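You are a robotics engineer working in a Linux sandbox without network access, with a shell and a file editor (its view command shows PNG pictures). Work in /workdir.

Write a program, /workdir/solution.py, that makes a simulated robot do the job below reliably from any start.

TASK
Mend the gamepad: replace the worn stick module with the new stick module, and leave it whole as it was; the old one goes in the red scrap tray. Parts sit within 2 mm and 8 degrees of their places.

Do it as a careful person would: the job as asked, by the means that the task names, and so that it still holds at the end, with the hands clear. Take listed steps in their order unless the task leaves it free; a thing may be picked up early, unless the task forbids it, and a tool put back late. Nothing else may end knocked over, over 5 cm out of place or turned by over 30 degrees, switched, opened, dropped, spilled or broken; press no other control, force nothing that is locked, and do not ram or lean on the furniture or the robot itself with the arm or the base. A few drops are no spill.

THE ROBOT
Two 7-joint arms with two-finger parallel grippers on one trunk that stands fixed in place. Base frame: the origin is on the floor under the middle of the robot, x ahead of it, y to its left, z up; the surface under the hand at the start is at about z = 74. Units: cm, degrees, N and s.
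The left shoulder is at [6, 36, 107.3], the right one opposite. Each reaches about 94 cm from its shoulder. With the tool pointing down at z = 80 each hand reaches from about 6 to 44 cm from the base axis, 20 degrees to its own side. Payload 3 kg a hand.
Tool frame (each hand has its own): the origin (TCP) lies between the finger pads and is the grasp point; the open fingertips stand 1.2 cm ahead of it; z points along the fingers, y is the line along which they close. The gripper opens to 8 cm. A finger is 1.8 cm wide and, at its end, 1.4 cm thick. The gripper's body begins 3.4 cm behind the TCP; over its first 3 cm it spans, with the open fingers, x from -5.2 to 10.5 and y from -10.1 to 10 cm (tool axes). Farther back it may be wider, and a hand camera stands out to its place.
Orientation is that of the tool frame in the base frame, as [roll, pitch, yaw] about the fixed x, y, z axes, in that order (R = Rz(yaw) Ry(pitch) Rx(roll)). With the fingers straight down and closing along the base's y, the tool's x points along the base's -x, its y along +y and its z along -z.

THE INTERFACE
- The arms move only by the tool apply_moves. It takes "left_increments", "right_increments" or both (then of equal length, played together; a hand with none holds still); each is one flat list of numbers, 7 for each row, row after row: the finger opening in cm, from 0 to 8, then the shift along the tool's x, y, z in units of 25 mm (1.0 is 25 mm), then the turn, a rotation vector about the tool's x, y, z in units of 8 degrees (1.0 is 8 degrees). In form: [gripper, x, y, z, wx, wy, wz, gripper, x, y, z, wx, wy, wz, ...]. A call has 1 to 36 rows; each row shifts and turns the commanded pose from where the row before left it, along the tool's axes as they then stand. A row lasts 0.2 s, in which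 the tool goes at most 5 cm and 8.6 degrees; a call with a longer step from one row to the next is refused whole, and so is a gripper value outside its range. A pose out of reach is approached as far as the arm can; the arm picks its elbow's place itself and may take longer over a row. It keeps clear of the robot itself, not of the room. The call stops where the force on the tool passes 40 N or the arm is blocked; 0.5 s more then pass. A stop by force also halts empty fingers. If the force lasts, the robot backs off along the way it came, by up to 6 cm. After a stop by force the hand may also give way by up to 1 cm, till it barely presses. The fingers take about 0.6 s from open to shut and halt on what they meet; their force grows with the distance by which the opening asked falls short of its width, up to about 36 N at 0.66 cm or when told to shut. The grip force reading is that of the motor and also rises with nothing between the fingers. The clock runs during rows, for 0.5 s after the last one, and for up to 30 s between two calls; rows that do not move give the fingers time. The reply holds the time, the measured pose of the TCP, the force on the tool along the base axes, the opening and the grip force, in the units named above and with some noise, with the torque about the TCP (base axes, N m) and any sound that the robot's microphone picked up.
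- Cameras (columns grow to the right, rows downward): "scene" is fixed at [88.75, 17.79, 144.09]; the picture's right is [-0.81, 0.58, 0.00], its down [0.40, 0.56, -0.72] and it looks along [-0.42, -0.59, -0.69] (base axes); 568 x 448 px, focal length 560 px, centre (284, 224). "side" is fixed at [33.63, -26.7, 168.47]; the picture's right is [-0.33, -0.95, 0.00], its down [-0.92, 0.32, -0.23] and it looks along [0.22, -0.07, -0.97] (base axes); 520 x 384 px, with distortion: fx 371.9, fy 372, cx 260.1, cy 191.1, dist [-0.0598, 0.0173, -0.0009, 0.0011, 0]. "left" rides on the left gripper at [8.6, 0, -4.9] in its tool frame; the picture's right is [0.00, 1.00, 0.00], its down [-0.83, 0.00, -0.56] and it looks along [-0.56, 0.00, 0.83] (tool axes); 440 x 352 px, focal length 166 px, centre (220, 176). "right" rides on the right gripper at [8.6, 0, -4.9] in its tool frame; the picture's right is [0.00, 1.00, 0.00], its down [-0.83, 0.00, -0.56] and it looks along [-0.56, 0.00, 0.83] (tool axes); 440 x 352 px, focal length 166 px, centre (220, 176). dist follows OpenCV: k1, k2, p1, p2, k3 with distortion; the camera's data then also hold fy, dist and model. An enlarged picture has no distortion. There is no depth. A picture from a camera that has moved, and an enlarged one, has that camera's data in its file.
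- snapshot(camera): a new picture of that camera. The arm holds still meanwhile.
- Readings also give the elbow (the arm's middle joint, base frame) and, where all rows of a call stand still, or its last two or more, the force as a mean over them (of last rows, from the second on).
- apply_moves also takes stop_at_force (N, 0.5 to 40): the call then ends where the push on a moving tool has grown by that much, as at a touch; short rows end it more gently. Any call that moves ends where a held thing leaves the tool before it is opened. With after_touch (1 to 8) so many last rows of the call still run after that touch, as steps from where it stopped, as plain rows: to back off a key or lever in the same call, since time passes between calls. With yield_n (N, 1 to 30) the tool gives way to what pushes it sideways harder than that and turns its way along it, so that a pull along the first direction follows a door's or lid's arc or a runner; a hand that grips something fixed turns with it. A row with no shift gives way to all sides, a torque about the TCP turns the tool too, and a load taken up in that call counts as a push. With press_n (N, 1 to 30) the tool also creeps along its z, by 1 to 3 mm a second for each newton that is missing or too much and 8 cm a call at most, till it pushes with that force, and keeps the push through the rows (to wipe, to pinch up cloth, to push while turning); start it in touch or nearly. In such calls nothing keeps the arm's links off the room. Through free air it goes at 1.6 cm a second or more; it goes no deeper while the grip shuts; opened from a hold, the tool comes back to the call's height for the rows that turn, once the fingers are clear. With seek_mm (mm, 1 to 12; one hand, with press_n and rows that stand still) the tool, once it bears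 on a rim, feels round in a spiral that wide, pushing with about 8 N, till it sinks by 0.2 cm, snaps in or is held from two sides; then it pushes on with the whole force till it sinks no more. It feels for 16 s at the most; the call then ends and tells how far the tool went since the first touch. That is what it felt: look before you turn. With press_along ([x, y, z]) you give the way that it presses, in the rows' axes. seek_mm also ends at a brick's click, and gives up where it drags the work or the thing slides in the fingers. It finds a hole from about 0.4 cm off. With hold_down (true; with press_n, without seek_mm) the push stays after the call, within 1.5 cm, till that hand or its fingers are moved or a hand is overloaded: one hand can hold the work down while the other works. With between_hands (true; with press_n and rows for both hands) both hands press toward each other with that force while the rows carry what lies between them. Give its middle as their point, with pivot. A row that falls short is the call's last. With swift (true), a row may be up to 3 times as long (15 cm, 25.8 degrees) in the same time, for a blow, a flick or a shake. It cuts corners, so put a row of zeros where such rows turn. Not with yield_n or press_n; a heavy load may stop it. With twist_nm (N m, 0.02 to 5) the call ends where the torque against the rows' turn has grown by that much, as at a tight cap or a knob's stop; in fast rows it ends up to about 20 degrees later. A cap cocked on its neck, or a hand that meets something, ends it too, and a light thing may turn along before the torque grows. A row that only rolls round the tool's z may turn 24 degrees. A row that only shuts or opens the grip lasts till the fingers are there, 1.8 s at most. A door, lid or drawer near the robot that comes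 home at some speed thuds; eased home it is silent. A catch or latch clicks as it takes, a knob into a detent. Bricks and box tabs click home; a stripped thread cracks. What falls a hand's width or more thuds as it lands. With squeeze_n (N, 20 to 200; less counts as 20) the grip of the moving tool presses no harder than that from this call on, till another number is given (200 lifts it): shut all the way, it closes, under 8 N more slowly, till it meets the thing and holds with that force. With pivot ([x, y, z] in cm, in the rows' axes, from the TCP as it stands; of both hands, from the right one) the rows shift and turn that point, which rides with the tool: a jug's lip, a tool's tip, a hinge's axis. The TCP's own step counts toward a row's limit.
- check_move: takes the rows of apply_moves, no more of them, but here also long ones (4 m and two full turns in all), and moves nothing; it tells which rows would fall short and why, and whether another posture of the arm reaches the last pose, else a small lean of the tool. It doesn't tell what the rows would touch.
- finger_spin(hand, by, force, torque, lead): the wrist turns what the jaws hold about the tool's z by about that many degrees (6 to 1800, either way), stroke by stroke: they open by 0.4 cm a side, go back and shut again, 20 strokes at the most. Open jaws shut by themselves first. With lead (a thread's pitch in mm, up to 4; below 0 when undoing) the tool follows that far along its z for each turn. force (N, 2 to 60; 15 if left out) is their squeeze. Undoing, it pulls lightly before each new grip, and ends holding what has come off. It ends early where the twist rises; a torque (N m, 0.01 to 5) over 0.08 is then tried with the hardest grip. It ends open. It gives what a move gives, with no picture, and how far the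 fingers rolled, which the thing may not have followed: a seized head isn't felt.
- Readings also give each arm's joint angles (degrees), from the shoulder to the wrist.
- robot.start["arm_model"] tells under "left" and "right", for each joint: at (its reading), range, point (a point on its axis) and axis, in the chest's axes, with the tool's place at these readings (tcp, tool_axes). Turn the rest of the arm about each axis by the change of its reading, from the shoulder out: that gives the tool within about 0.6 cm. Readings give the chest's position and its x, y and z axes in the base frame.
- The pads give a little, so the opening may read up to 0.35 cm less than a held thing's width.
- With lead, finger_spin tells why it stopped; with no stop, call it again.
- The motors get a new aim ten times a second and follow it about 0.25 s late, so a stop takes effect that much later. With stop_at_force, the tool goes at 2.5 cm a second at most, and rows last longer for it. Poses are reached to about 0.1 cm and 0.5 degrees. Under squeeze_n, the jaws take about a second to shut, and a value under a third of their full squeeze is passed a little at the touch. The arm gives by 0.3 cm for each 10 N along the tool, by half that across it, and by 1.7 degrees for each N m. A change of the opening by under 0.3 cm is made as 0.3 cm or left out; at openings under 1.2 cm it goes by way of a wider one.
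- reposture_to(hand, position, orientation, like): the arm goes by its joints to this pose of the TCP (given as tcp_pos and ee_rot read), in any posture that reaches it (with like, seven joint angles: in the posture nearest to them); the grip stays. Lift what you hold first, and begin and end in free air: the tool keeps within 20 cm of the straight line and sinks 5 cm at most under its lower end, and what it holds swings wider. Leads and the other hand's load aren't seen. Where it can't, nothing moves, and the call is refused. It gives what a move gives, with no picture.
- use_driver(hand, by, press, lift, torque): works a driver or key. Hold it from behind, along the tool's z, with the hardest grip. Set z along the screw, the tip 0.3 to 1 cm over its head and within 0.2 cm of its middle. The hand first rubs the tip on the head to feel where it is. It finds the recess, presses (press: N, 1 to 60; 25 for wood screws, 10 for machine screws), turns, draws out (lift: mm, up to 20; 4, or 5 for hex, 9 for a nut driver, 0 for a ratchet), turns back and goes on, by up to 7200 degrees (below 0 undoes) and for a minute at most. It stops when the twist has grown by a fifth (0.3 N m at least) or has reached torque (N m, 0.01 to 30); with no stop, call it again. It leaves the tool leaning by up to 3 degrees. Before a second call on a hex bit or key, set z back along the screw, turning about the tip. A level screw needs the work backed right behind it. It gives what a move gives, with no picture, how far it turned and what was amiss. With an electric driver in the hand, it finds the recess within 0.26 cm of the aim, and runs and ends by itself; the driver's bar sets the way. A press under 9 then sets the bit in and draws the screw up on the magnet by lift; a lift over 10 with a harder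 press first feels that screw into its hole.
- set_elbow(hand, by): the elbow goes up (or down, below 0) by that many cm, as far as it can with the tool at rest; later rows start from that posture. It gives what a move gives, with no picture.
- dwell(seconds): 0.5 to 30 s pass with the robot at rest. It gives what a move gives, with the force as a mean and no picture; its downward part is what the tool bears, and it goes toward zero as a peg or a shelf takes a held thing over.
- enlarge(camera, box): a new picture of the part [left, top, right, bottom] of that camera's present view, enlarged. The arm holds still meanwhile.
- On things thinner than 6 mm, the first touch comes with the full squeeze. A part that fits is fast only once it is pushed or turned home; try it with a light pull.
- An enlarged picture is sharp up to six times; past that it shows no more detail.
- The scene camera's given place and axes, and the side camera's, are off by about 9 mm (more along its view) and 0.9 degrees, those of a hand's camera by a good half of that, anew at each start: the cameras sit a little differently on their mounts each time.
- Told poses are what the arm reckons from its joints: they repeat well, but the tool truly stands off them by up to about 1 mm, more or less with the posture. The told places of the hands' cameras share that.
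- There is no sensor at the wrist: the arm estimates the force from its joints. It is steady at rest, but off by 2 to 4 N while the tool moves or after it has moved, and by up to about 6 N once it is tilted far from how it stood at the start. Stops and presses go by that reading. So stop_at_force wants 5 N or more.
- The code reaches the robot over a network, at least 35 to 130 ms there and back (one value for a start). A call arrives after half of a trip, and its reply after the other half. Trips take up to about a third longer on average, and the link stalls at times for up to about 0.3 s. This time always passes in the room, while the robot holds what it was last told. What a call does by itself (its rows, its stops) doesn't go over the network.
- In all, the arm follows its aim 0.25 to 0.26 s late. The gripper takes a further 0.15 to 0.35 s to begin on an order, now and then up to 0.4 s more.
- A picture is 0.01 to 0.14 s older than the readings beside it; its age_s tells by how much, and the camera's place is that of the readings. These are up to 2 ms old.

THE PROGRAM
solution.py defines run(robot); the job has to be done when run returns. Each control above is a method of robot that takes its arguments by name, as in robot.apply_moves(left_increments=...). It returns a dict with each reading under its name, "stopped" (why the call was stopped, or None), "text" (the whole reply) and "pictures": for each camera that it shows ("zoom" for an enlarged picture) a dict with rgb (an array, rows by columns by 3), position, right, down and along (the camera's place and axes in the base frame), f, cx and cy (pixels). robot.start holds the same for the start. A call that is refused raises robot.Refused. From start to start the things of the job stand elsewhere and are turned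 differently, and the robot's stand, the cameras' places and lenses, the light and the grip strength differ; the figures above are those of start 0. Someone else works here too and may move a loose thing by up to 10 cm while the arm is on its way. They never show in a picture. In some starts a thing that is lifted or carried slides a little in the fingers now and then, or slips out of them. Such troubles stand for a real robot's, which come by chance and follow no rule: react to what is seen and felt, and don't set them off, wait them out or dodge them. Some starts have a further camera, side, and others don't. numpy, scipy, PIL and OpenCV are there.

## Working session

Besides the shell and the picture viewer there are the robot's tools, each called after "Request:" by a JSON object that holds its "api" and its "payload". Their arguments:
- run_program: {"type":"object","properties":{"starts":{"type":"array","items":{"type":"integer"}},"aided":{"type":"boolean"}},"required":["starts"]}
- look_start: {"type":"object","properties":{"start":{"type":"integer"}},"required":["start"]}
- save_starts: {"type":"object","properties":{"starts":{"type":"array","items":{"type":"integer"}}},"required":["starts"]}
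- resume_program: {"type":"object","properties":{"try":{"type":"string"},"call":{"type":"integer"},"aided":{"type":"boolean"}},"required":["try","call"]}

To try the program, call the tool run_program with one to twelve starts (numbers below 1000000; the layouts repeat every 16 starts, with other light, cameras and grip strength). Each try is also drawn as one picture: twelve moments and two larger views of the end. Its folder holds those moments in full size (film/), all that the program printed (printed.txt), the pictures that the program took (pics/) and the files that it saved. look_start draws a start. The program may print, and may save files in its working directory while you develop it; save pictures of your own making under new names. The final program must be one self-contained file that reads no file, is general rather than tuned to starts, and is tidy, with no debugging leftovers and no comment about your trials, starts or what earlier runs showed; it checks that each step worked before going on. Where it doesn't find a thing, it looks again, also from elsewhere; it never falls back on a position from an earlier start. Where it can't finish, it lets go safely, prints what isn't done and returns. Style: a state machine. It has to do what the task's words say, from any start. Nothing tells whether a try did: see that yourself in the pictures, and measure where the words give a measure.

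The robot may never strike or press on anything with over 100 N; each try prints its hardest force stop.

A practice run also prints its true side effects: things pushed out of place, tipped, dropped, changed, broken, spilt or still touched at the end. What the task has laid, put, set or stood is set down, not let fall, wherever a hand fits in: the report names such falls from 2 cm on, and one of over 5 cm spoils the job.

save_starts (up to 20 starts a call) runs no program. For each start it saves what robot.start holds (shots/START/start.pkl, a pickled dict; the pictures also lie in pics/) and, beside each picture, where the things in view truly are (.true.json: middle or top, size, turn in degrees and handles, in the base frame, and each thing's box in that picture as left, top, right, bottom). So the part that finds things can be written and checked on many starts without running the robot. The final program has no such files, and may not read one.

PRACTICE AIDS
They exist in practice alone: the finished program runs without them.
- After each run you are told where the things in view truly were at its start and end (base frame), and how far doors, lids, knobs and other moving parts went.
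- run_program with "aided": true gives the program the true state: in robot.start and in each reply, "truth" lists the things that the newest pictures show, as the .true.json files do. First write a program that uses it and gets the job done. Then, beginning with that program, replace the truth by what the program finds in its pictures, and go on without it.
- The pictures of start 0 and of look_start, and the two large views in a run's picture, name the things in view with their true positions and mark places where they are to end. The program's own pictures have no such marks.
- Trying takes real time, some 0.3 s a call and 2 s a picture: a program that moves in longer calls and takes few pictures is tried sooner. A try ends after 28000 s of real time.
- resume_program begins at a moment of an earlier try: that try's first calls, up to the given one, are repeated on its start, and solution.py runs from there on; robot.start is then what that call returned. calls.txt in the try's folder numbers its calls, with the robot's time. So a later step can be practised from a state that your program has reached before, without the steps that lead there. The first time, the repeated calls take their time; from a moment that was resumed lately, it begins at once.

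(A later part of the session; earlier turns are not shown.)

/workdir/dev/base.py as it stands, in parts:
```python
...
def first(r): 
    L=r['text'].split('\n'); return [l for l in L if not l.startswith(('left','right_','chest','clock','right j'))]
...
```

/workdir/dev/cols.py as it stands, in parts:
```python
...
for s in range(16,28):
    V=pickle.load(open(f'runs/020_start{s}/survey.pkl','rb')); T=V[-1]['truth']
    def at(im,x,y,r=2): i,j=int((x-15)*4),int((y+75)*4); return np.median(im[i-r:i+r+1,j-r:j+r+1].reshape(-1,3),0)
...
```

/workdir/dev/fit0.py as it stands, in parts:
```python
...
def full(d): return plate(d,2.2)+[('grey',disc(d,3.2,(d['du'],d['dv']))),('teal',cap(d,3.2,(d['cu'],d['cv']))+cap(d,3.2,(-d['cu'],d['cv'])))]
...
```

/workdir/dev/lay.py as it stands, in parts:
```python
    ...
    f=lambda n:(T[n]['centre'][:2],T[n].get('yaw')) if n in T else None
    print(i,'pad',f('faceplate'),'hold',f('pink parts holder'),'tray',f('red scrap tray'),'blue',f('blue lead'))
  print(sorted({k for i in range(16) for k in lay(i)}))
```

View /tmp/a.png

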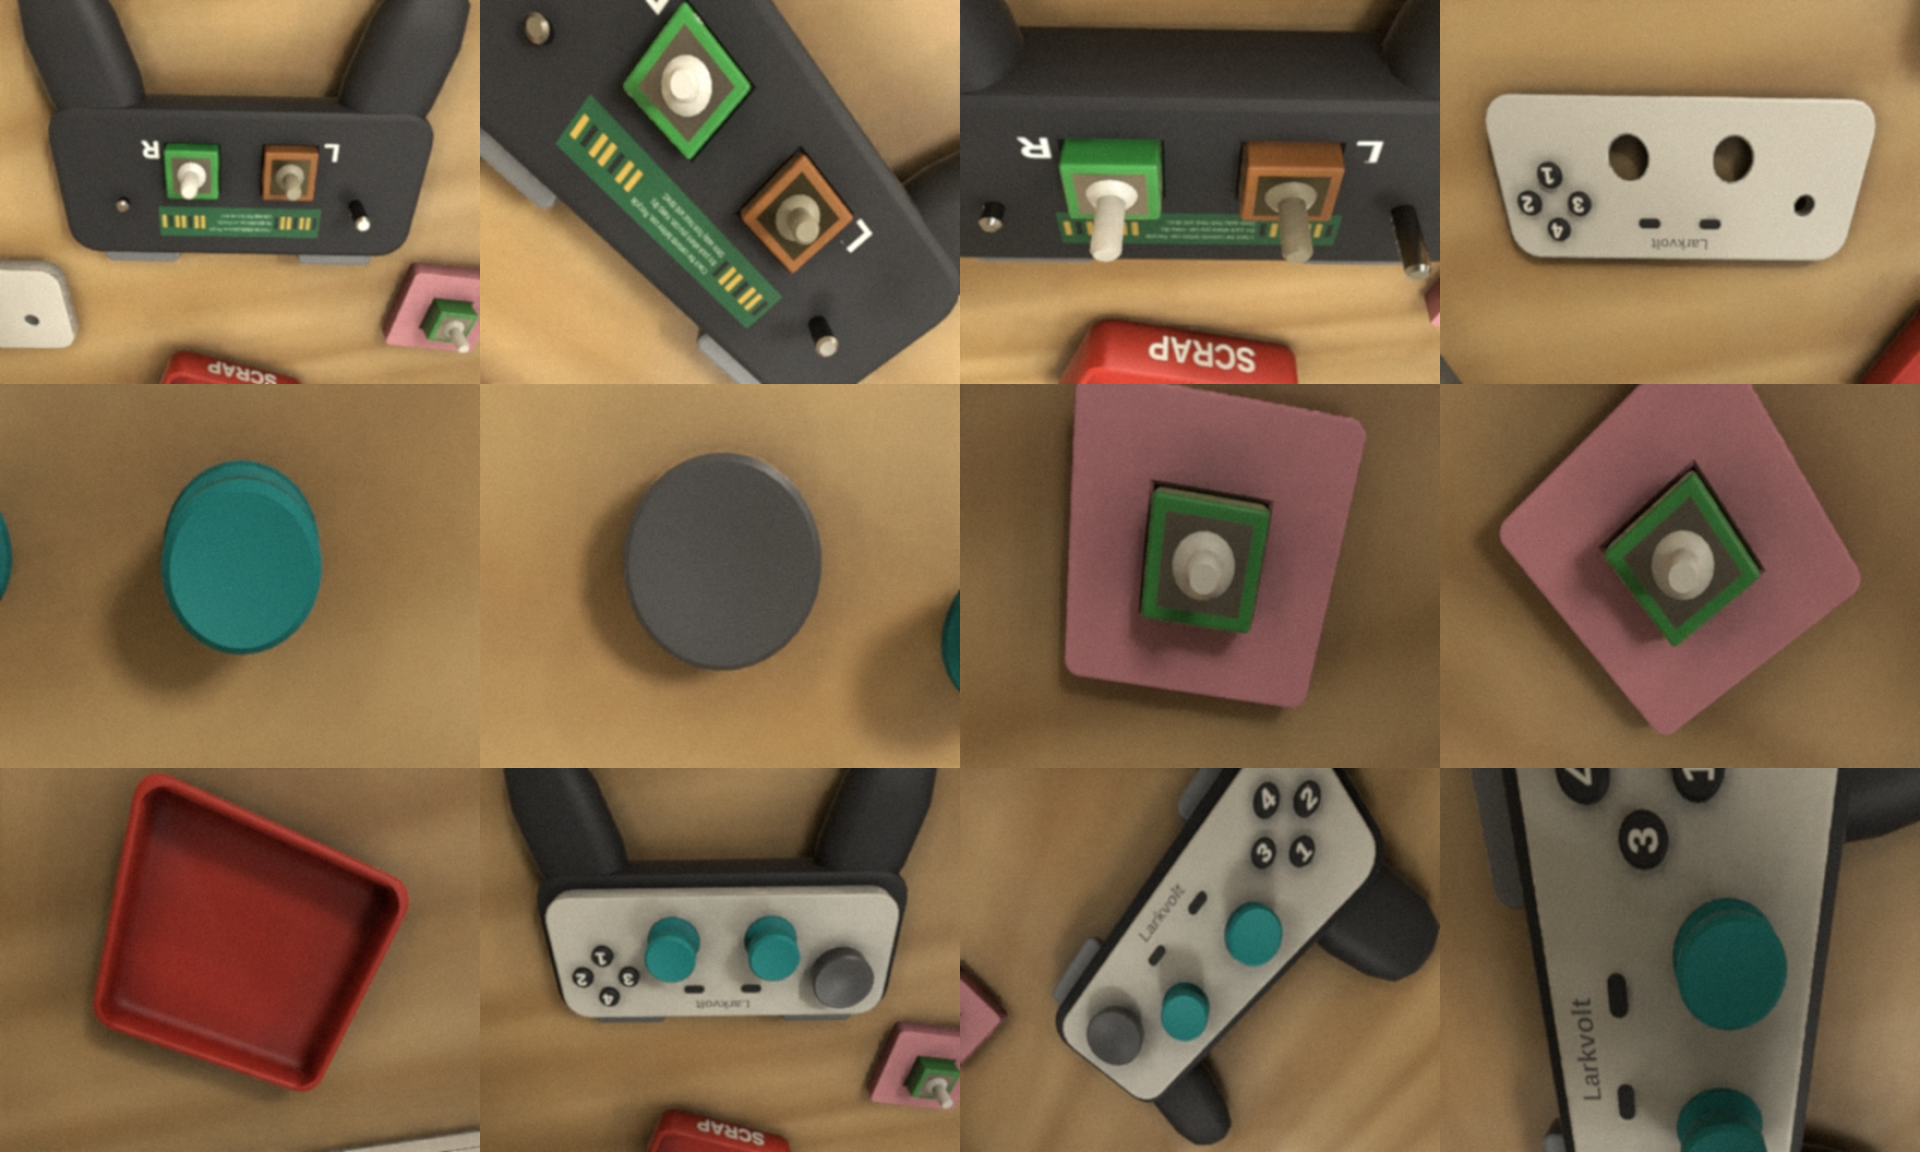

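```bash
mkdir -p /workdir/dev/src; cd /workdir; cat > dev/src/1_models.py <<'E'
"""Mend the gamepad: swap its worn stick module for the new one.

The right hand does the work and looks through its own camera; the left hand holds the pad down
while a part is pulled. Every thing is a set of rounded prisms that is first found by its colours
and then fitted to the edges in a close picture. A state machine (class Job) takes the caps, the
disc, the faceplate and the worn module off, fits the new module and puts the rest back on.

Units are cm, degrees and N. Poses are 4 x 4 matrices with z up. A hand's pose has its origin at
the TCP, its y along the line on which the fingers close and its camera on the -x side.
"""
import copy
import itertools

import cv2
import numpy as np
from scipy import ndimage
from scipy.spatial.transform import Rotation
from scipy.stats import theilslopes


class Trouble(Exception):
    """A step did not turn out as it should."""


# ------------------------------------------------------------------------------------------ poses

def pose(x=0.0, y=0.0, z=0.0, yaw=0.0, lean=0.0):
    """The pose at a point, turned by yaw; a lean above 0 tips its underside toward its x."""
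    matrix = np.eye(4)
    matrix[:3, :3] = Rotation.from_euler("ZY", [yaw, -lean], degrees=True).as_matrix()
    matrix[:3, 3] = x, y, z
    return matrix


def twist(step):
    """The pose made of a shift and a rotation vector."""
    matrix = pose(*step[:3])
    matrix[:3, :3] = Rotation.from_rotvec(step[3:], degrees=True).as_matrix()
    return matrix


def turn_between(start, end):
    """The rotation vector from one pose to another, in the first one's axes."""
    return Rotation.from_matrix(start[:3, :3].T @ end[:3, :3]).as_rotvec(degrees=True)


def apart(first, second):
    return float(np.linalg.norm(first[:3, 3] - second[:3, 3]))


def raised(matrix, by):
    return pose(z=by) @ matrix


def apply(matrix, points):
    return np.asarray(points) @ matrix[:3, :3].T + matrix[:3, 3]


def yaw_of(matrix):
    return float(np.degrees(np.arctan2(-matrix[0, 1], matrix[1, 1])))


def wrapped(angle, middle=0.0):
    return (angle - middle + 180.0) % 360.0 - 180.0 + middle


def ramp(value, low, high):
    return np.clip((value - low) / (high - low), 0.0, 1.0)


inverse = np.linalg.inv


# ----------------------------------------------------------------------------------------- shapes

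class Solid:
    """An upright prism with rounded corners. Only a sharp one is exact enough to be fitted."""

    def __init__(self, colour, half, radius, low, high, at=(0, 0, 0), bevel=0.0, sharp=True):
        self.colour, self.half, self.radius = colour, np.array(half, float), radius
        self.low, self.high, self.sharp = low, high, sharp
        self.frame = pose(at[0], at[1], 0.0, at[2])
        self.owner = None
        angles = (np.arange(32) + 0.5) * np.pi / 16
        spokes = np.c_[np.cos(angles), np.sin(angles)]
        rings = [np.c_[np.sign(spokes) * (self.half - radius) + spokes * max(radius - inset, 0.0),
                       np.full(32, z)]
                 for z, inset in ((low, 0.0), (high - bevel, 0.0), (high, bevel))]
        self.points = apply(self.frame, np.vstack(rings))

    def placed(self, matrix, owner=None, sunk=0.0):
        """A copy at a pose, less what is hidden in a socket of that depth."""
        other = copy.copy(self)
        other.points = apply(matrix, np.maximum(self.points, [-np.inf, -np.inf, sunk]))
        other.frame, other.owner = matrix @ self.frame, owner
        return other

    def distance(self, points):
        local = apply(inverse(self.frame), points)
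        beyond = np.maximum(np.abs(local[:, :2]) - self.half + self.radius, 0.0)
        sideways = np.hypot(*beyond.T) - self.radius
        upward = np.maximum(local[:, 2] - self.high, self.low - local[:, 2])
        outside = np.hypot(np.maximum(sideways, 0.0), np.maximum(upward, 0.0))
        return outside + np.minimum(np.maximum(sideways, upward), 0.0)


def cylinder(colour, radius, low, high, at=(0, 0), **options):
    return Solid(colour, (radius, radius), radius, low, high, (*at, 0), **options)


def block(xs, ys, zs):
    """A piece of a hand, given by its extent along each axis."""
    half = np.ptp(xs) / 2, np.ptp(ys) / 2
    return Solid("hand", half, 0.0, *zs, (np.mean(xs), np.mean(ys), 0), sharp=False)


STICKS = ((1.9, -0.9), (-1.9, -0.9))
POST = (-4.8, 0.6)
BUTTONS = ((5.75, 0.6), (4.8, 1.55), (3.85, 0.6), (4.8, -0.35))

SHELL = [Solid("dark", (7.45, 3.26), 1.29, 0.1, 2.2, bevel=0.18),
         Solid("green", (3.41, 0.71), 0.01, 2.2, 2.21, (0, 1.5, 0)),
         cylinder("grey", 0.3, 2.2, 3.8, POST, sharp=False),
         *[Solid("dark", (1.75, 3.0), 1.3, 0.0, 2.3, (5.75 * side, -5.2, 14 * side), sharp=False)
           for side in (1, -1)],
         *[Solid("grey", (1.7, 0.45), 0.1, 0.8, 2.0, (4.55 * side, 3.6, 0), sharp=False)
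           for side in (1, -1)]]
PLATE = [Solid("light", (6.8, 2.7), 1.0, 0.0, 1.0, bevel=0.07),
         *[cylinder("dark", 0.43, 1.0, 1.245, at, bevel=0.05) for at in BUTTONS]]
DISC = [cylinder("grey", 1.2, 0.0, 0.88, bevel=0.05)]
CAP = [cylinder("teal", 1.04, 0.0, 0.08), cylinder("teal", 0.5, 0.0, 1.0),
       cylinder("teal", 0.94, 0.9, 1.7, bevel=0.1)]
HOLDER = [Solid("pink", (2.5, 2.5), 0.31, 0.0, 1.0, bevel=0.05)]
TRAY = [Solid("red", (4.24, 3.75), 0.81, 0.0, 2.0, bevel=0.08)]


def module(colour):
    return [Solid(colour, (1.01, 1.01), 0.08, 0.0, 1.4, bevel=0.06),
            Solid("in " + colour, (0.75, 0.75), 0.01, 1.4, 1.41),
            cylinder("stick", 0.55, 1.4, 1.8, bevel=0.2, sharp=False),
            cylinder("stick", 0.3, 1.4, 2.8, sharp=False)]


def hand_solids(width):
    solids = [block((-2.3, 2.3), (-10.2, 10.2), (3.45, 11.0)),
              block((2.3, 5.2), (-1.7, 1.7), (4.5, 8.4)),
              block((-11.2, -2.3), (-1.5, 1.5), (4.5, 8.2)),
              block((-4.5, 4.5), (-4.5, 4.5), (11.0, 28.0)),
              block((-3.0, 3.0), (-9.3, 9.3), (12.0, 16.0))]
    return solids + finger_solids(width)


def finger_solids(width):
    return [block((-depth, depth), (side * width / 2, side * (width / 2 + thickness)), zs)
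            for side in (1, -1)
            for depth, thickness, zs in ((0.95, 1.45, (-1.2, 1.0)), (1.1, 2.7, (1.0, 3.45)))]


def underside(solids):
    """Points on the solids' lower faces and upper corners, for checks of clearance."""
    clouds = []
    for solid in solids:
        xs, ys = (np.linspace(-half, half, int(half * 1.6) + 2) for half in solid.half)
        face = np.array(list(itertools.product(xs, ys, [solid.low])))
        corners = np.array(list(itertools.product(xs[[0, -1]], ys[[0, -1]], [solid.high])))
        clouds.append(apply(solid.frame, np.vstack([face, corners])))
    return np.vstack(clouds)


class Thing:
    """A loose thing. It lies by itself, or sits at a seat of its host, or is held by a hand."""

    def __init__(self, name, shape, symmetry=360):
        self.name, self.shape, self.symmetry = name, shape, symmetry
        self.host, self.seat, self.sunk = None, None, 0.0
        self.riders = []

    @property
    def pose(self):
        return self.seat if self.host is None else self.host.pose @ self.seat

    def put(self, seat, host=None, sunk=0.0):
        if self.host is not None:
            self.host.riders.remove(self)
        self.host, self.seat, self.sunk = host, seat, sunk
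        if host is not None:
            host.riders.append(self)

    def solids(self, matrix=None):
        """Its solids and those of its riders, where it is or at the given pose."""
        matrix = self.pose if matrix is None else matrix
        solids = [solid.placed(matrix, self, self.sunk) for solid in self.shape]
        for rider in self.riders:
            solids += rider.solids(matrix @ rider.seat)
        return solids
E
cat > dev/src/2_vision.py <<'E'


# ----------------------------------------------------------------------------------------- vision

# The right hand's camera in that hand's frame; its columns are right, down and along.
CAMERA = np.array([[0.0, 0.827, 0.5622, -8.6],
                   [1.0, 0.0, 0.0, 0.0],
                   [0.0, 0.5622, -0.827, 4.76],
                   [0.0, 0.0, 0.0, 1.0]])

# Weights on log R, G, B whose sum falls at the outline of a solid of that colour.
CUES = {"teal": (-1, 1, 0), "light": (0, 0, 1), "dark": (0, -1, 0), "grey": (-1, 0, 0.5),
        "green": (-0.5, 1, -0.5), "brown": (1, -0.5, -0.5), "red": (1, -1, 0), "pink": (0, -1, 1),
        "in green": (0.5, -1, 0.5), "in brown": (-1, 0.5, 0.5)}

# Prior spreads of a fit: shift along x, y, z and turn about them.
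ON_TABLE = (2.0, 2.0, 0.0, 0.0, 0.0, 10.0)
MOUNT_SPREAD = (0.6, 0.6, 0.6, 0.6, 0.6, 0.6)
EDGE_NOISE = 0.08


def log_colours(rgb):
    """Redness, blueness and brightness on a log scale."""
    red, green, blue = np.moveaxis(np.log(rgb + 6.0), -1, 0)
    return np.stack([red - green, blue - green, green], -1)


def colour_masks(relative):
    """How well each pixel fits each colour, from log colours relative to the table's wood."""
    red, blue, bright = np.moveaxis(relative, -1, 0)
    neutral = ramp(blue - red, 0.17, 0.33) * ramp(red, -0.7, -0.5) * ramp(red, 0.1, -0.02)
    return {"wood": (ramp(blue - red, 0.32, 0.18) * ramp(np.abs(red), 0.26, 0.16)
                     * ramp(blue, 0.28, 0.18) * ramp(bright, -1.4, -1.1)),
            "dark": neutral * ramp(bright, -0.4, -0.7),
            "grey": neutral * ramp(bright, -0.05, -0.25),
            "light": neutral * ramp(bright, -0.6, -0.3),
            "teal": ramp(red, -0.4, -0.65) * ramp(blue, 0.0, 0.15),
            "green": ramp(red, -0.2, -0.45) * ramp(blue, 0.25, 0.1),
            "brown": ramp(red, 0.06, 0.16) * ramp(blue, 0.12, 0.0),
            "red": ramp(red, 0.3, 0.45) * ramp(blue, -0.05, 0.1),
            "pink": ramp(red, -0.08, 0.03) * ramp(red, 0.42, 0.3) * ramp(blue, 0.15, 0.28)}


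def hull_of(pixels):
    return cv2.convexHull(pixels.astype(np.float32), returnPoints=False)[:, 0]


def outward(edges):
    return np.c_[edges[:, 1], -edges[:, 0]] / (np.linalg.norm(edges, axis=1)[:, None] + 1e-9)


def within(corners, pixels, margin):
    normals = outward(np.roll(corners, -1, 0) - corners)
    return (pixels @ normals.T - (corners * normals).sum(1) < margin).all(1)


class View:
    """A picture, the pose of the hand that took it and the solids that stood in its way."""

    def __init__(self, eye, picture, hand_pose, blockers):
        self.eye, self.hand_pose, self.blockers = eye, hand_pose, blockers
        self.rgb = cv2.GaussianBlur(picture["rgb"].astype(np.float32), (0, 0), 0.8)
        self.size = np.array(self.rgb.shape[1::-1])
        self.focal = picture["f"]
        self.centre = np.array([picture["cx"], picture["cy"]]) - 0.5

    def in_camera(self, points, mount=None):
        mount = self.eye.mount if mount is None else mount
        return apply(inverse(self.hand_pose @ CAMERA @ twist(mount)), points)

    def project(self, points, mount=None):
        local = self.in_camera(points, mount)
        return self.centre + self.focal * local[..., :2] / np.maximum(local[..., 2:], 0.5)

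    def silhouette(self, solids, margin):
        mask = np.zeros(self.rgb.shape[:2], np.uint8)
        for solid in solids:
            pixels = self.project(solid.points)
            cv2.fillConvexPoly(mask, np.round(pixels[hull_of(pixels)]).astype(np.int32), 1)
        return cv2.dilate(mask, np.ones((2 * margin + 1,) * 2, np.uint8)).astype(np.float32)

    def votes(self):
        """For each colour, 1 where the picture has it, -1 where not and 0 where it is blocked."""
        clear = 1.0 - self.silhouette(self.blockers, 4)
        masks = colour_masks(log_colours(self.rgb) - self.eye.wood)
        return {colour: (2.0 * mask - 1.0) * clear for colour, mask in masks.items()}

    def from_above(self, image, xs, ys, z):
        """An image of this view, laid out on a level plane; rows follow x and columns y."""
        points = np.stack([*np.meshgrid(xs, ys, indexing="ij"), np.full((len(xs), len(ys)), z)], -1)
        pixels = self.project(points).astype(np.float32)
        return cv2.remap(image.astype(np.float32), pixels[..., 0], pixels[..., 1], cv2.INTER_LINEAR)

    def outline(self, solids, others=()):
        """Points on the solids' visible outlines, with their normals, cues and owners."""
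        everything = [*solids, *others, *self.blockers]
        pixels = [self.project(solid.points) for solid in everything]
        hulls = [hull_of(projected) for projected in pixels]
        found = []
        for solid, projected, hull in zip(solids, pixels, hulls):
            if not solid.sharp:
                continue
            following = np.roll(hull, -1)
            edges = projected[following] - projected[hull]
            lengths = np.linalg.norm(edges, axis=1)
            ends = np.cumsum(lengths)
            along = np.arange(0.0, ends[-1], max(4.0, ends[-1] / 150))
            side = np.searchsorted(ends, along, "right")
            rest = ((ends[side] - along) / lengths[side])[:, None]
            points = solid.points[hull[side]] * rest + solid.points[following[side]] * (1 - rest)
            spots = self.project(points)
            keep = ((spots > 6) & (spots < self.size - 7)).all(1)
            for other, its_pixels, its_hull in zip(everything, pixels, hulls):
                alike = other.colour == solid.colour
                taller = other.points[:, 2].max() > solid.points[:, 2].min() + 0.1
                if other is not solid and (alike or taller):
                    keep &= ~within(its_pixels[its_hull], spots, 0 if alike else 3)
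            found.append((points[keep], outward(edges)[side][keep],
                          np.tile(CUES[solid.colour], (keep.sum(), 1)),
                          np.full(keep.sum(), solid.owner)))
        return [np.concatenate(column) for column in zip(*found)]

    def edges(self, spots, normals, cues, reach):
        """How far along each normal the matching edge lies, and how clearly it shows."""
        step = max(0.5, reach / 12)
        flank = int(np.ceil(2.5 / step))
        count = int(reach / step) + 1 + flank
        offsets = np.arange(-count, count + 1) * step
        probes = (spots[:, None] + normals[:, None] * offsets[:, None]).astype(np.float32)
        colours = cv2.remap(self.rgb, probes[..., 0], probes[..., 1], cv2.INTER_LINEAR,
                            borderMode=cv2.BORDER_REPLICATE)
        level = (np.log(colours + 6.0) * cues[:, None]).sum(2)
        fall = ramp(level[:, :-2 * flank] - level[:, 2 * flank:], 0.0, 0.3)
        slope = np.linalg.norm(np.gradient(colours, axis=1), axis=2)[:, flank:-flank]
        offsets = offsets[flank:-flank]
        best = np.argmax(slope * fall * np.exp(-0.5 * (offsets / reach) ** 2), 1)
        rows, peak = np.arange(len(best)), np.clip(best, 1, len(offsets) - 2)
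        before, at, after = (slope[rows, peak + k] for k in (-1, 0, 1))
        part = np.clip(0.5 * (before - after) / np.minimum(before - 2 * at + after, -1e-3), -1, 1)
        return offsets[peak] + part * step, fall[rows, best] * (best == peak)


class Eye:
    """Finds and measures things; learns the wood's colour and how the camera sits on its mount."""

    def __init__(self):
        self.mount = np.zeros(6)
        self.wood = None

    def learn_wood(self, views, table):
        xs, ys = np.arange(44.0, 66.0), np.arange(-50.0, -5.0)
        patches = [view.from_above(view.rgb, xs, ys, table) for view in views]
        self.wood = np.median(log_colours(np.array(patches)).reshape(-1, 3), 0)

    def search(self, thing, views, xs, ys, base, ground="wood"):
        """Matches the thing's colours, as seen from above, over a grid: scores and best yaws."""
        cell = xs[1] - xs[0]
        solids = sorted(thing.solids(pose()), key=lambda solid: solid.points[:, 2].max())
        votes = [view.votes() for view in views]
        heights = {solid.colour: solid.points[:, 2].max() for solid in solids}
        colours = [colour for colour in heights if colour in votes[0]]
        maps = {colour: np.mean([view.from_above(vote[colour], xs, ys, base + heights.get(colour, 0))
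                                 for view, vote in zip(views, votes)], 0)
                for colour in (*colours, ground)}
        radius = int((max(np.hypot(*solid.points[:, :2].T).max() for solid in solids) + 2) / cell)
        yaws = np.arange(0.0, max(thing.symmetry, 1), 6.0)
        scores = []
        for yaw in yaws:
            paint = np.zeros((2 * radius + 1,) * 2, np.uint8)
            for solid in solids:
                if solid.colour in colours:
                    top = apply(pose(yaw=yaw), solid.points[-32:])[:, 1::-1] / cell + radius
                    cv2.fillConvexPoly(paint, np.round(top * 8).astype(np.int32),
                                       colours.index(solid.colour) + 1, shift=3)
            gap = ndimage.distance_transform_edt(paint == 0) * cell
            layers = {colour: paint == k + 1 for k, colour in enumerate(colours)}
            layers[ground] = (gap > 0.6) & (gap < 1.8)
            weights = {colour: np.sqrt(layer.sum()) for colour, layer in layers.items()}
            total = sum(cv2.filter2D(maps[colour], -1, layer / weights[colour],
                                     borderType=cv2.BORDER_CONSTANT)
                        for colour, layer in layers.items() if layer.any())
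            scores.append(total / sum(weights.values()))
        return np.max(scores, 0), yaws[np.argmax(scores, 0)]

    def fit(self, thing, views, spread=ON_TABLE, axes=None, reach=0.7, others=(), calibrate=False):
        """The thing's pose that fits the edges best, and the share of each part's outline seen."""
        start = thing.pose
        axes = start if axes is None else axes
        spreads = np.r_[spread, np.array(MOUNT_SPREAD) * calibrate]
        free = np.flatnonzero(spreads)
        state = np.r_[np.zeros(6), self.mount]

        def placement(values):
            return axes @ twist(values[:6]) @ inverse(axes) @ start

        for reach in np.geomspace(reach, 0.09, 7):
            here = placement(state)
            sightings = []
            for view in views:
                points, normals, cues, owners = view.outline(thing.solids(here), others)
                if len(points):
                    scale = view.focal / view.in_camera(points)[:, 2]
                    spots = view.project(points)
                    shift, clear = view.edges(spots, normals, cues, max(2.5, reach * scale.mean()))
                    sightings.append((view, apply(inverse(here), points), normals / scale[:, None],
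                                      spots + normals * shift[:, None], clear, owners))
            if not sightings:
                return start, {}

            def misses(values):
                there = placement(values)
                return np.concatenate([
                    ((view.project(apply(there, local), values[6:]) - aims) * ways).sum(1)
                    for view, local, ways, aims, _, _ in sightings])

            clear, owners = (np.concatenate([seen[k] for seen in sightings]) for k in (4, 5))
            miss = misses(state)
            slopes = np.array([(misses(state + 0.01 * np.eye(12)[k]) - miss) / 0.01 for k in free])
            prior, step = spreads[free] ** -2.0, np.zeros(len(free))
            for _ in range(8):
                outlying = (miss + step @ slopes) / max(0.02, reach / 4)
                weighted = slopes * clear ** 2 / (1 + outlying ** 2) / EDGE_NOISE ** 2
                step = -np.linalg.solve(weighted @ slopes.T + np.diag(prior),
                                        weighted @ miss + prior * state[free])
            state[free] += step
            self.mount = state[6:].copy()
        agrees = (clear > 0.4) & (np.abs(misses(state)) < 0.07)
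        support = {owner: agrees[owners == owner].mean() for owner in set(owners)
                   if (owners == owner).sum() > 12}
        return placement(state), support
E
cat > dev/src/3_room.py <<'E'


# ------------------------------------------------------------------------------------------- room

CELL = 0.5
GRID_X = np.arange(15.0, 105.0, CELL)
GRID_Y = np.arange(-80.0, 30.0, CELL)
LEVELS = np.arange(0.0, 28.0, CELL)
LEAFLET_LEAN = np.tan(np.radians(26.0))


def sharpest_rise(profile, places):
    rise = np.convolve(np.pad(profile, 4, "edge"), [1, 1, 1, 1, 0, -1, -1, -1, -1], "valid")
    return places[np.argmax(rise)]


class Room:
    """The fixed surroundings. A ray that reaches the table's wood runs through free space."""

    def __init__(self, views, things, table):
        self.table = table
        solids = [solid for thing in things for solid in thing.solids()]
        masks = []
        for view in views:
            wood = cv2.medianBlur(view.votes()["wood"].astype(np.float32), 3)
            known = view.silhouette(solids, 3) * (1.0 - view.silhouette(view.blockers, 4))
            masks.append(np.maximum(wood, 2.0 * known - 1.0))

        def seen(z):
            return np.array([view.from_above(mask, GRID_X, GRID_Y, table + z)
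                             for view, mask in zip(views, masks)])

        flat = seen(0.0)
        right_side = GRID_Y < -40.0
        middle = flat.mean(0)[(GRID_X > 44.0) & (GRID_X < 66.0)]
        self.wall = sharpest_rise(middle.mean(0)[right_side], GRID_Y[right_side])
        strip = flat.mean(0)[:, (GRID_Y > self.wall + 2.0) & (GRID_Y < self.wall + 12.0)]
        self.edge = sharpest_rise(strip.mean(1)[GRID_X < 55.0], GRID_X)

        free = np.logical_or.accumulate([seen(z).max(0) > 0.2 for z in LEVELS])
        height = ndimage.grey_opening(CELL * (~free).sum(0), size=3)
        height[GRID_X < self.edge + 1.0] = 0.0
        height = np.minimum(height, self.leaflet(height))
        height[:, GRID_Y <= self.wall] = np.inf
        self.height = height
        self.space = ndimage.distance_transform_edt(LEVELS >= height[..., None], CELL) - CELL / 2
        bare = (height == 0.0) & (GRID_X > self.edge + 1.0)[:, None]
        self.bare = ndimage.distance_transform_edt(bare, CELL)

    def leaflet(self, height):
        """A bound on the height beyond the foot of the leaflet, which leans back from it."""
        span = (GRID_Y > self.wall + 8.0) & (GRID_Y < self.wall + 42.0)
        tall = (height > 3.0) & (GRID_X > self.edge + 30.0)[:, None]
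        slope, foot = theilslopes(GRID_X[np.argmax(tall[:, span], 0)], GRID_Y[span])[:2]
        beyond = GRID_X[:, None] - (foot - CELL + slope * GRID_Y)
        return np.where((beyond > 0.0) & (GRID_Y < self.wall + 49.0), beyond / LEAFLET_LEAN, np.inf)

    def clearance(self, points):
        index = (points - [GRID_X[0], GRID_Y[0], self.table]) / CELL
        found = ndimage.map_coordinates(self.space, index.T, order=1, mode="nearest")
        return np.where(points[:, 2] > self.table + LEVELS[-1] + 2.0, points[:, 1] - self.wall, found)

    def bare_around(self, points):
        """How far the bare table top reaches around each point."""
        index = (points[:, :2] - [GRID_X[0], GRID_Y[0]]) / CELL
        return ndimage.map_coordinates(self.bare, index.T, order=1)
E
cat > dev/off.py <<'E'
import glob,pickle,time,sys
src=''.join(open(f).read() for f in sorted(glob.glob('/workdir/dev/src/[0-9]*.py')))
exec(compile(src,'src','exec'))
np.set_printoptions(precision=2,suppress=True,linewidth=200)
def hp(p):
    T=np.eye(4); T[:3,:3]=Rotation.from_euler('xyz',p['rot'],degrees=True).as_matrix()@np.diag([-1,1,-1.]); T[:3,3]=p['tcp']; return T
def mkview(eye,p):
    T=hp(p); return View(eye,p,T,[s.placed(T,sunk=-9) for s in finger_solids(p.get('width',8))+hand_solids(8)[:1]])
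def things():
    pad=Thing('pad',SHELL); Thing('plate',PLATE).put(pose(z=2.2),pad); Thing('disc',DISC,0).put(pose(*POST,3.2),pad)
    for a in STICKS: Thing('cap',CAP,0).put(pose(*a,3.2),pad)
    holder=Thing('holder',HOLDER,90); Thing('new',module('green'),90).put(pose(z=.6),holder,.4)
    return pad,holder,Thing('tray',TRAY,180)
E
cat > dev/t1.py <<'E'
exec(open('/workdir/dev/off.py').read())
ims=[]
for s in range(16,28):
    P=pickle.load(open(f'runs/020_start{s}/survey.pkl','rb')); eye=Eye(); V=[mkview(eye,P[k]) for k in (0,2,4)]
    eye.learn_wood(V,74.); TH=things(); out=[]
    tr={t['name']:t for p in P for t in p['truth'] if 'centre' in t}
    t0=time.time()
    xs,ys=np.arange(20,95,1/3),np.arange(-70,15,1/3)
    for th,n in zip(TH,('faceplate','pink parts holder','red scrap tray')):
        sc,yw=eye.search(th,V,xs,ys,74.); i,j=np.unravel_index(sc.argmax(),sc.shape)
        th.put(pose(xs[i],ys[j],74,yw[i,j])); s2=sc.copy(); s2[max(0,i-24):i+24,max(0,j-24):j+24]=-1
        out.append('%s %.2f/%.2f d%s %d'%(th.name,sc.max(),s2.max(),np.array([xs[i],ys[j]])-tr[n]['centre'][:2],(yw[i,j]-tr[n]['yaw']+th.symmetry/2)%th.symmetry-th.symmetry/2))
    t1=time.time(); room=Room(V,TH,74.)
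    print(s,*out,room.wall,room.edge,'t %.1f %.1f'%(t1-t0,time.time()-t1))
    h=cv2.applyColorMap(np.clip(room.height*12,0,255).astype('u1'),cv2.COLORMAP_JET); h[room.height==0]=0
    top=V[1].from_above(V[1].rgb,GRID_X,GRID_Y,74.)[...,::-1]
    ims.append(cv2.resize((0.55*top+0.45*h).astype('u1')[::-1,::-1],None,fx=2,fy=2,interpolation=cv2.INTER_NEAREST))
cv2.imwrite('/tmp/a.png',np.vstack([np.hstack(ims[i:i+4]) for i in (0,4,8)]))
E
python dev/t1.py
```

```text
Traceback (most recent call last):
  File "/workdir/dev/t1.py", line 12, in <module>
    out.append('%s %.2f/%.2f d%s %d'%(th.name,sc.max(),s2.max(),np.array([xs[i],ys[j]])-tr[n]['centre'][:2],(yw[i,j]-tr[n]['yaw']+th.symmetry/2)%th.symmetry-th.symmetry/2))
                                                                                        ~~^^^
KeyError: 'faceplate'
```

View /tmp/a.png

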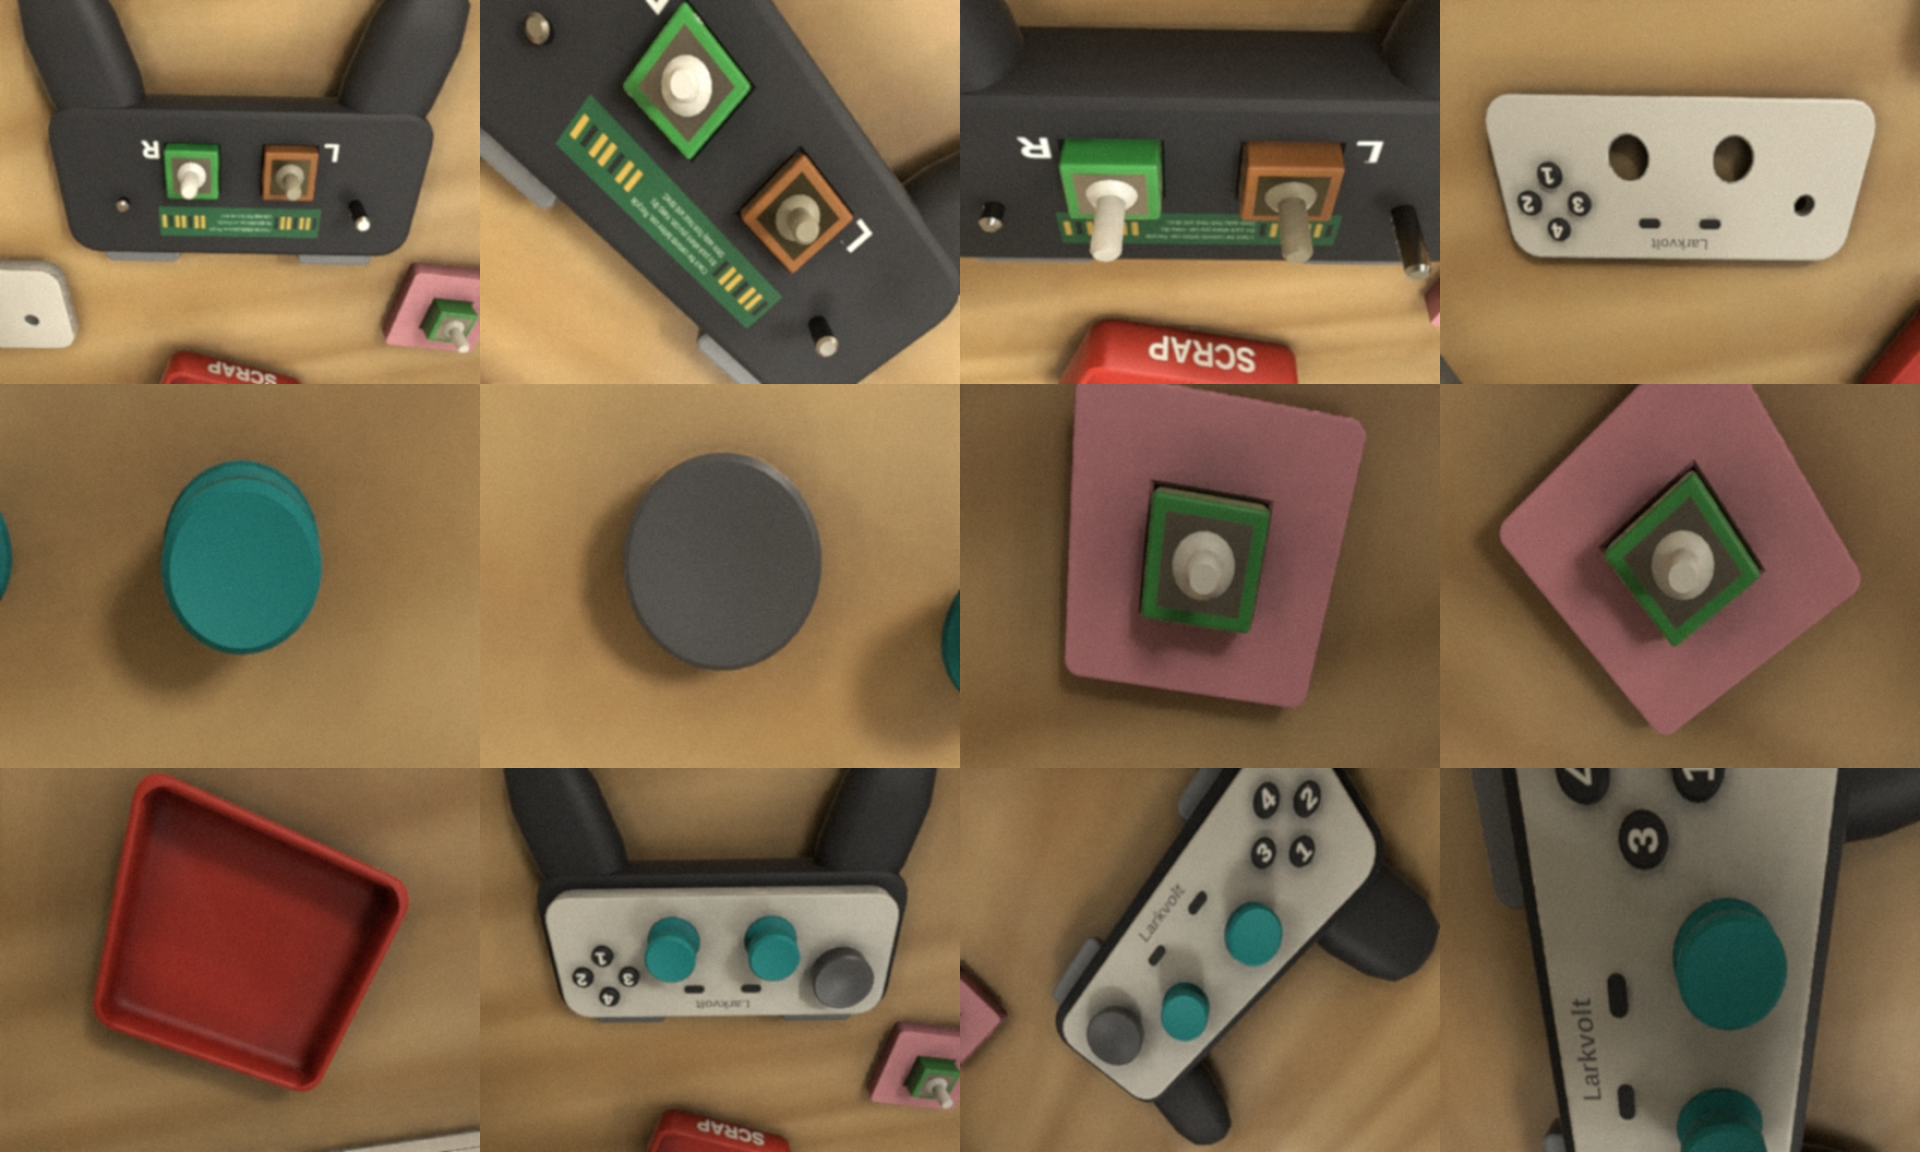

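```bash
cd /workdir; sed -i 's/def placed(self, matrix, owner=None, sunk=0.0)/def placed(self, matrix, owner=None, sunk=-np.inf)/' dev/src/1_models.py; python - <<'E'
import pickle
P=pickle.load(open('runs/020_start16/survey.pkl','rb'))
print([ (p['tag'],type(p['truth']),len(p['truth'] or [])) for p in P]); print(P[0]['truth'][:3] if P[0]['truth'] else P[1]['truth'])
E
sed -i "s/tr={t\['name'\].*/tr=lay(s-16)/; 1a from lay import lay" dev/t1.py; sed -i "s/np.array(\[xs\[i\],ys\[j\]\])-tr\[n\]\['centre'\]\[:2\],(yw\[i,j\]-tr\[n\]\['yaw'\]/np.array([xs[i],ys[j]])-tr.get(n,{'centre':[0,0]})['centre'][:2],(yw[i,j]-tr.get(n,{'yaw':0})['yaw']/" dev/t1.py; python dev/t1.py
```

```text
[('wide', <class 'dict'>, 14), ('pad', <class 'dict'>, 14), ('wide', <class 'dict'>, 15), ('pad', <class 'dict'>, 15), ('wide', <class 'dict'>, 15), ('pad', <class 'dict'>, 15), ('pad', <class 'dict'>, 15), ('pad', <class 'dict'>, 15), ('pad', <class 'dict'>, 15)]
16 pad 0.48/0.04 d[-0.17  0.77] 2 holder 0.58/0.06 d[-0.23  0.87] -2 tray 0.70/0.07 d[ 65.67 -31.  ] 54 -58.0 28.5 t 1.7 0.5
17 pad 0.36/0.05 d[-0.23  0.6 ] 3 holder 0.45/0.07 d[-0.53  0.53] 7 tray 0.71/0.07 d[-0.33  0.5 ] 0 -53.0 33.0 t 1.6 0.5
18 pad 0.42/0.05 d[-0.3  0.5] 0 holder 0.55/0.07 d[-0.53  0.63] 1 tray 0.71/0.08 d[-0.33  0.67] 2 -53.5 28.5 t 1.4 0.5
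19 pad 0.25/0.05 d[-1.73  0.03] -2 holder 0.41/0.07 d[-1.43 -0.  ] -6 tray 0.77/0.08 d[-1.17  0.1 ] -1 -58.0 37.0 t 1.7 0.6
20 pad 0.38/0.04 d[0.57 0.17] 0 holder 0.55/0.06 d[ 0.57 -0.27] 1 tray 0.67/0.07 d[ 0.67 -0.5 ] 0 -53.5 19.5 t 1.6 0.5
21 pad 0.28/0.04 d[-0.93 -0.37] -3 holder 0.51/0.06 d[ 77. -26.] 18 tray 0.78/0.07 d[-0.67 -0.47] 0 -59.5 37.5 t 1.6 0.4
22 pad 0.29/0.05 d[0.53 1.07] 0 holder 0.49/0.07 d[0.53 0.2 ] -3 tray 0.74/0.07 d[0.6 0.7] 1 -52.5 19.5 t 1.5 0.6
23 pad 0.28/0.04 d[-0.7   0.53] -2 holder 0.40/0.07 d[-0.5  -0.23] -6 tray 0.74/0.07 d[-0.07  0.07] 4 -62.5 33.5 t 1.7 0.4
24 pad 0.36/0.05 d[-0.57  0.13] -5 holder 0.42/0.07 d[0.07 0.57] 10 tray 0.64/0.07 d[-0.33  0.5 ] -6 -54.5 37.0 t 1.5 0.5
25 pad 0.37/0.05 d[ 0.4 -0. ] 2 holder 0.56/0.09 d[ 63.33 -29.  ] -12 tray 0.73/0.08 d[ 0.47 -0.37] 3 -64.0 29.0 t 1.5 0.5
26 pad 0.26/0.13 d[0.3  0.17] 3 holder 0.45/0.07 d[ 0.5  -0.03] 12 tray 0.65/0.07 d[ 0.67 -0.5 ] 0 -59.0 44.0 t 1.7 0.5
27 pad 0.35/0.06 d[ 0.1  -0.27] -3 holder 0.52/0.06 d[ 0.27 -0.27] -4 tray 0.72/0.07 d[ 0.13 -0.27] 1 -54.0 33.5 t 1.5 0.5Traceback (most recent call last):
  File "<stdin>", line 3, in <module>
KeyError: slice(None, 3, None)
```

View /tmp/a.png

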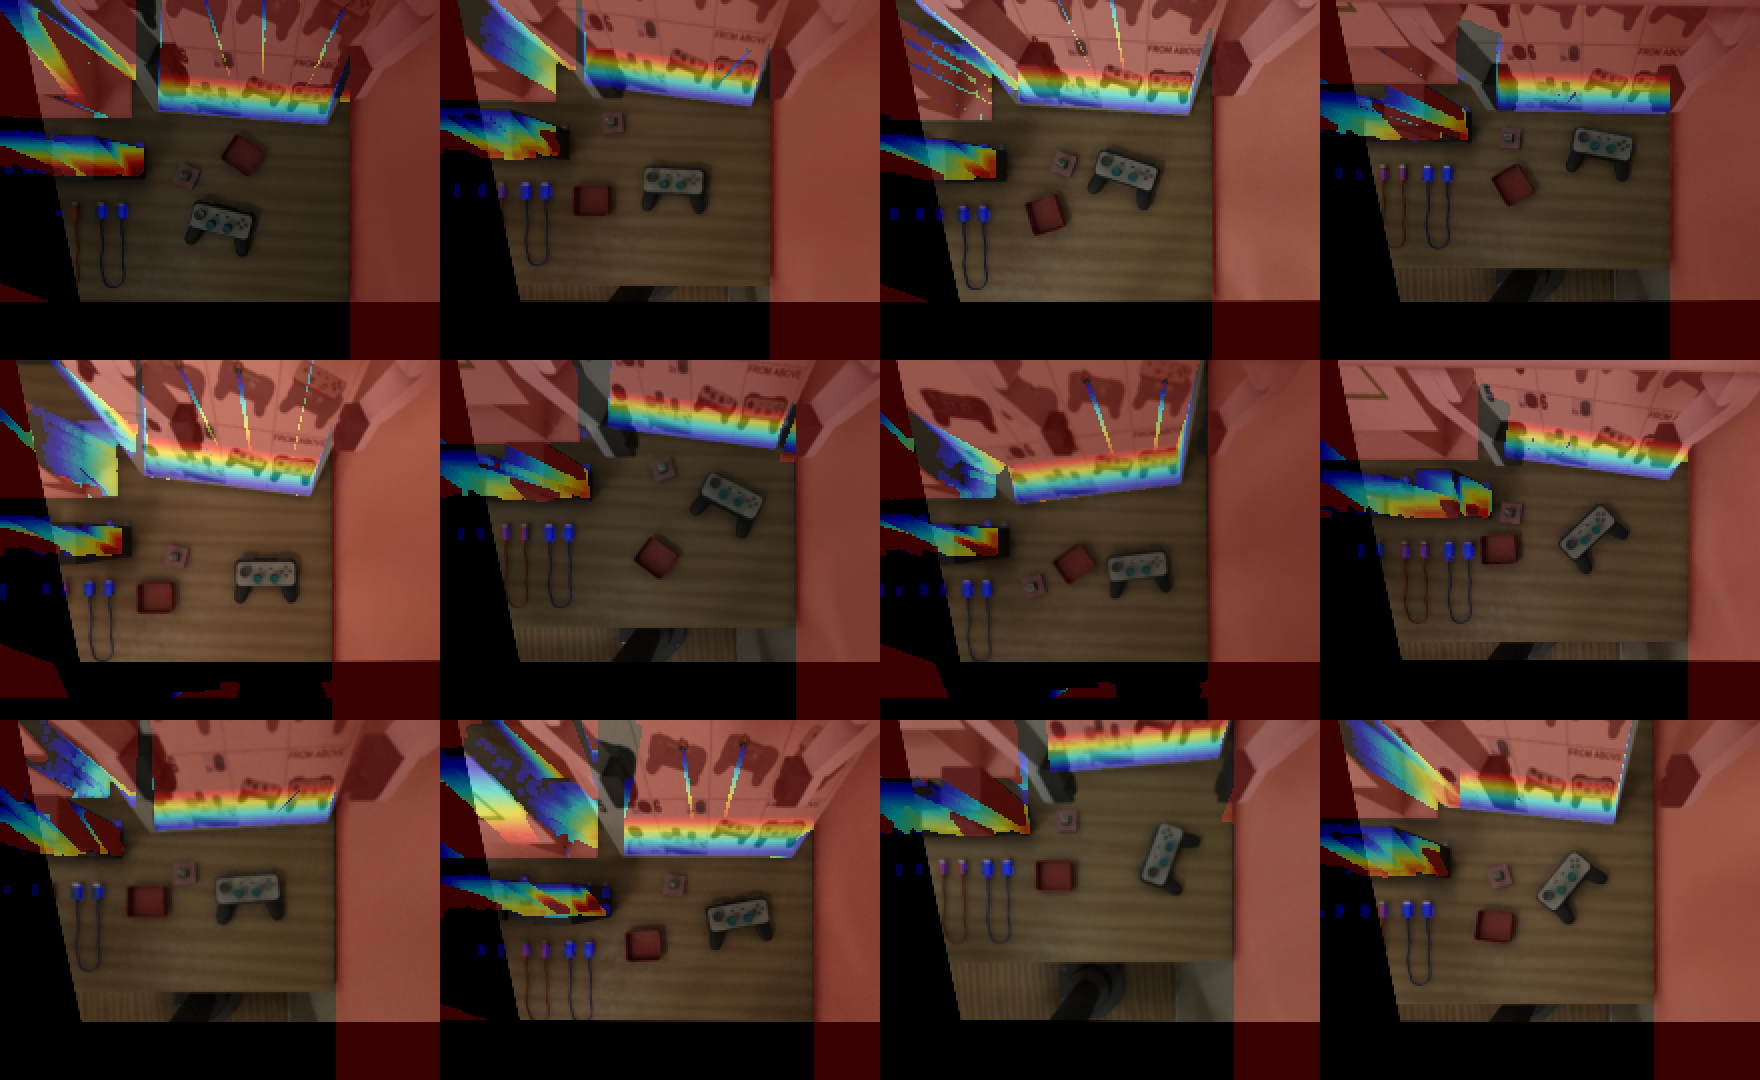

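```bash
cd /workdir; cat > dev/t2.py <<'E'
exec(open('/workdir/dev/off.py').read())
ims=[]
for s in (17,20,22):
    P=pickle.load(open(f'runs/020_start{s}/survey.pkl','rb')); eye=Eye(); V=[mkview(eye,P[k]) for k in (0,2,4)]
    eye.learn_wood(V,74.)
    for v in V:
        w=v.votes()['wood']; L=log_colours(v.rgb)-eye.wood
        im=np.clip(v.rgb*1.5,0,255); e=(w>.2)&~ndimage.binary_erosion(w>.2); im[e]=(0,255,255); im[w==0]*=.4
        ims.append(cv2.resize(im.astype('u1'),None,fx=1.4,fy=1.4)[...,::-1])
        m=(w>.2); print(s,np.percentile(L[m][:,2],[.1,.5,2,10,50,99]))
cv2.imwrite('/tmp/a.png',np.vstack([np.hstack(ims[i:i+3]) for i in (0,3,6)]))
E
python dev/t2.py
```

```text
17 [-1.21 -1.19 -1.05 -0.54 -0.05  0.16]
17 [-1.16 -1.04 -0.68 -0.35 -0.06  0.19]
17 [-1.19 -1.06 -0.67 -0.28  0.04  0.35]
20 [-1.21 -1.18 -1.01 -0.6  -0.04  0.2 ]
20 [-1.15 -1.01 -0.68 -0.24  0.04  0.29]
20 [-1.13 -0.93 -0.75 -0.3   0.01  0.34]
22 [-1.21 -1.18 -1.06 -0.59 -0.02  0.2 ]
22 [-1.13 -0.93 -0.72 -0.29  0.04  0.27]
22 [-1.11 -0.94 -0.73 -0.23  0.03  0.37]
```

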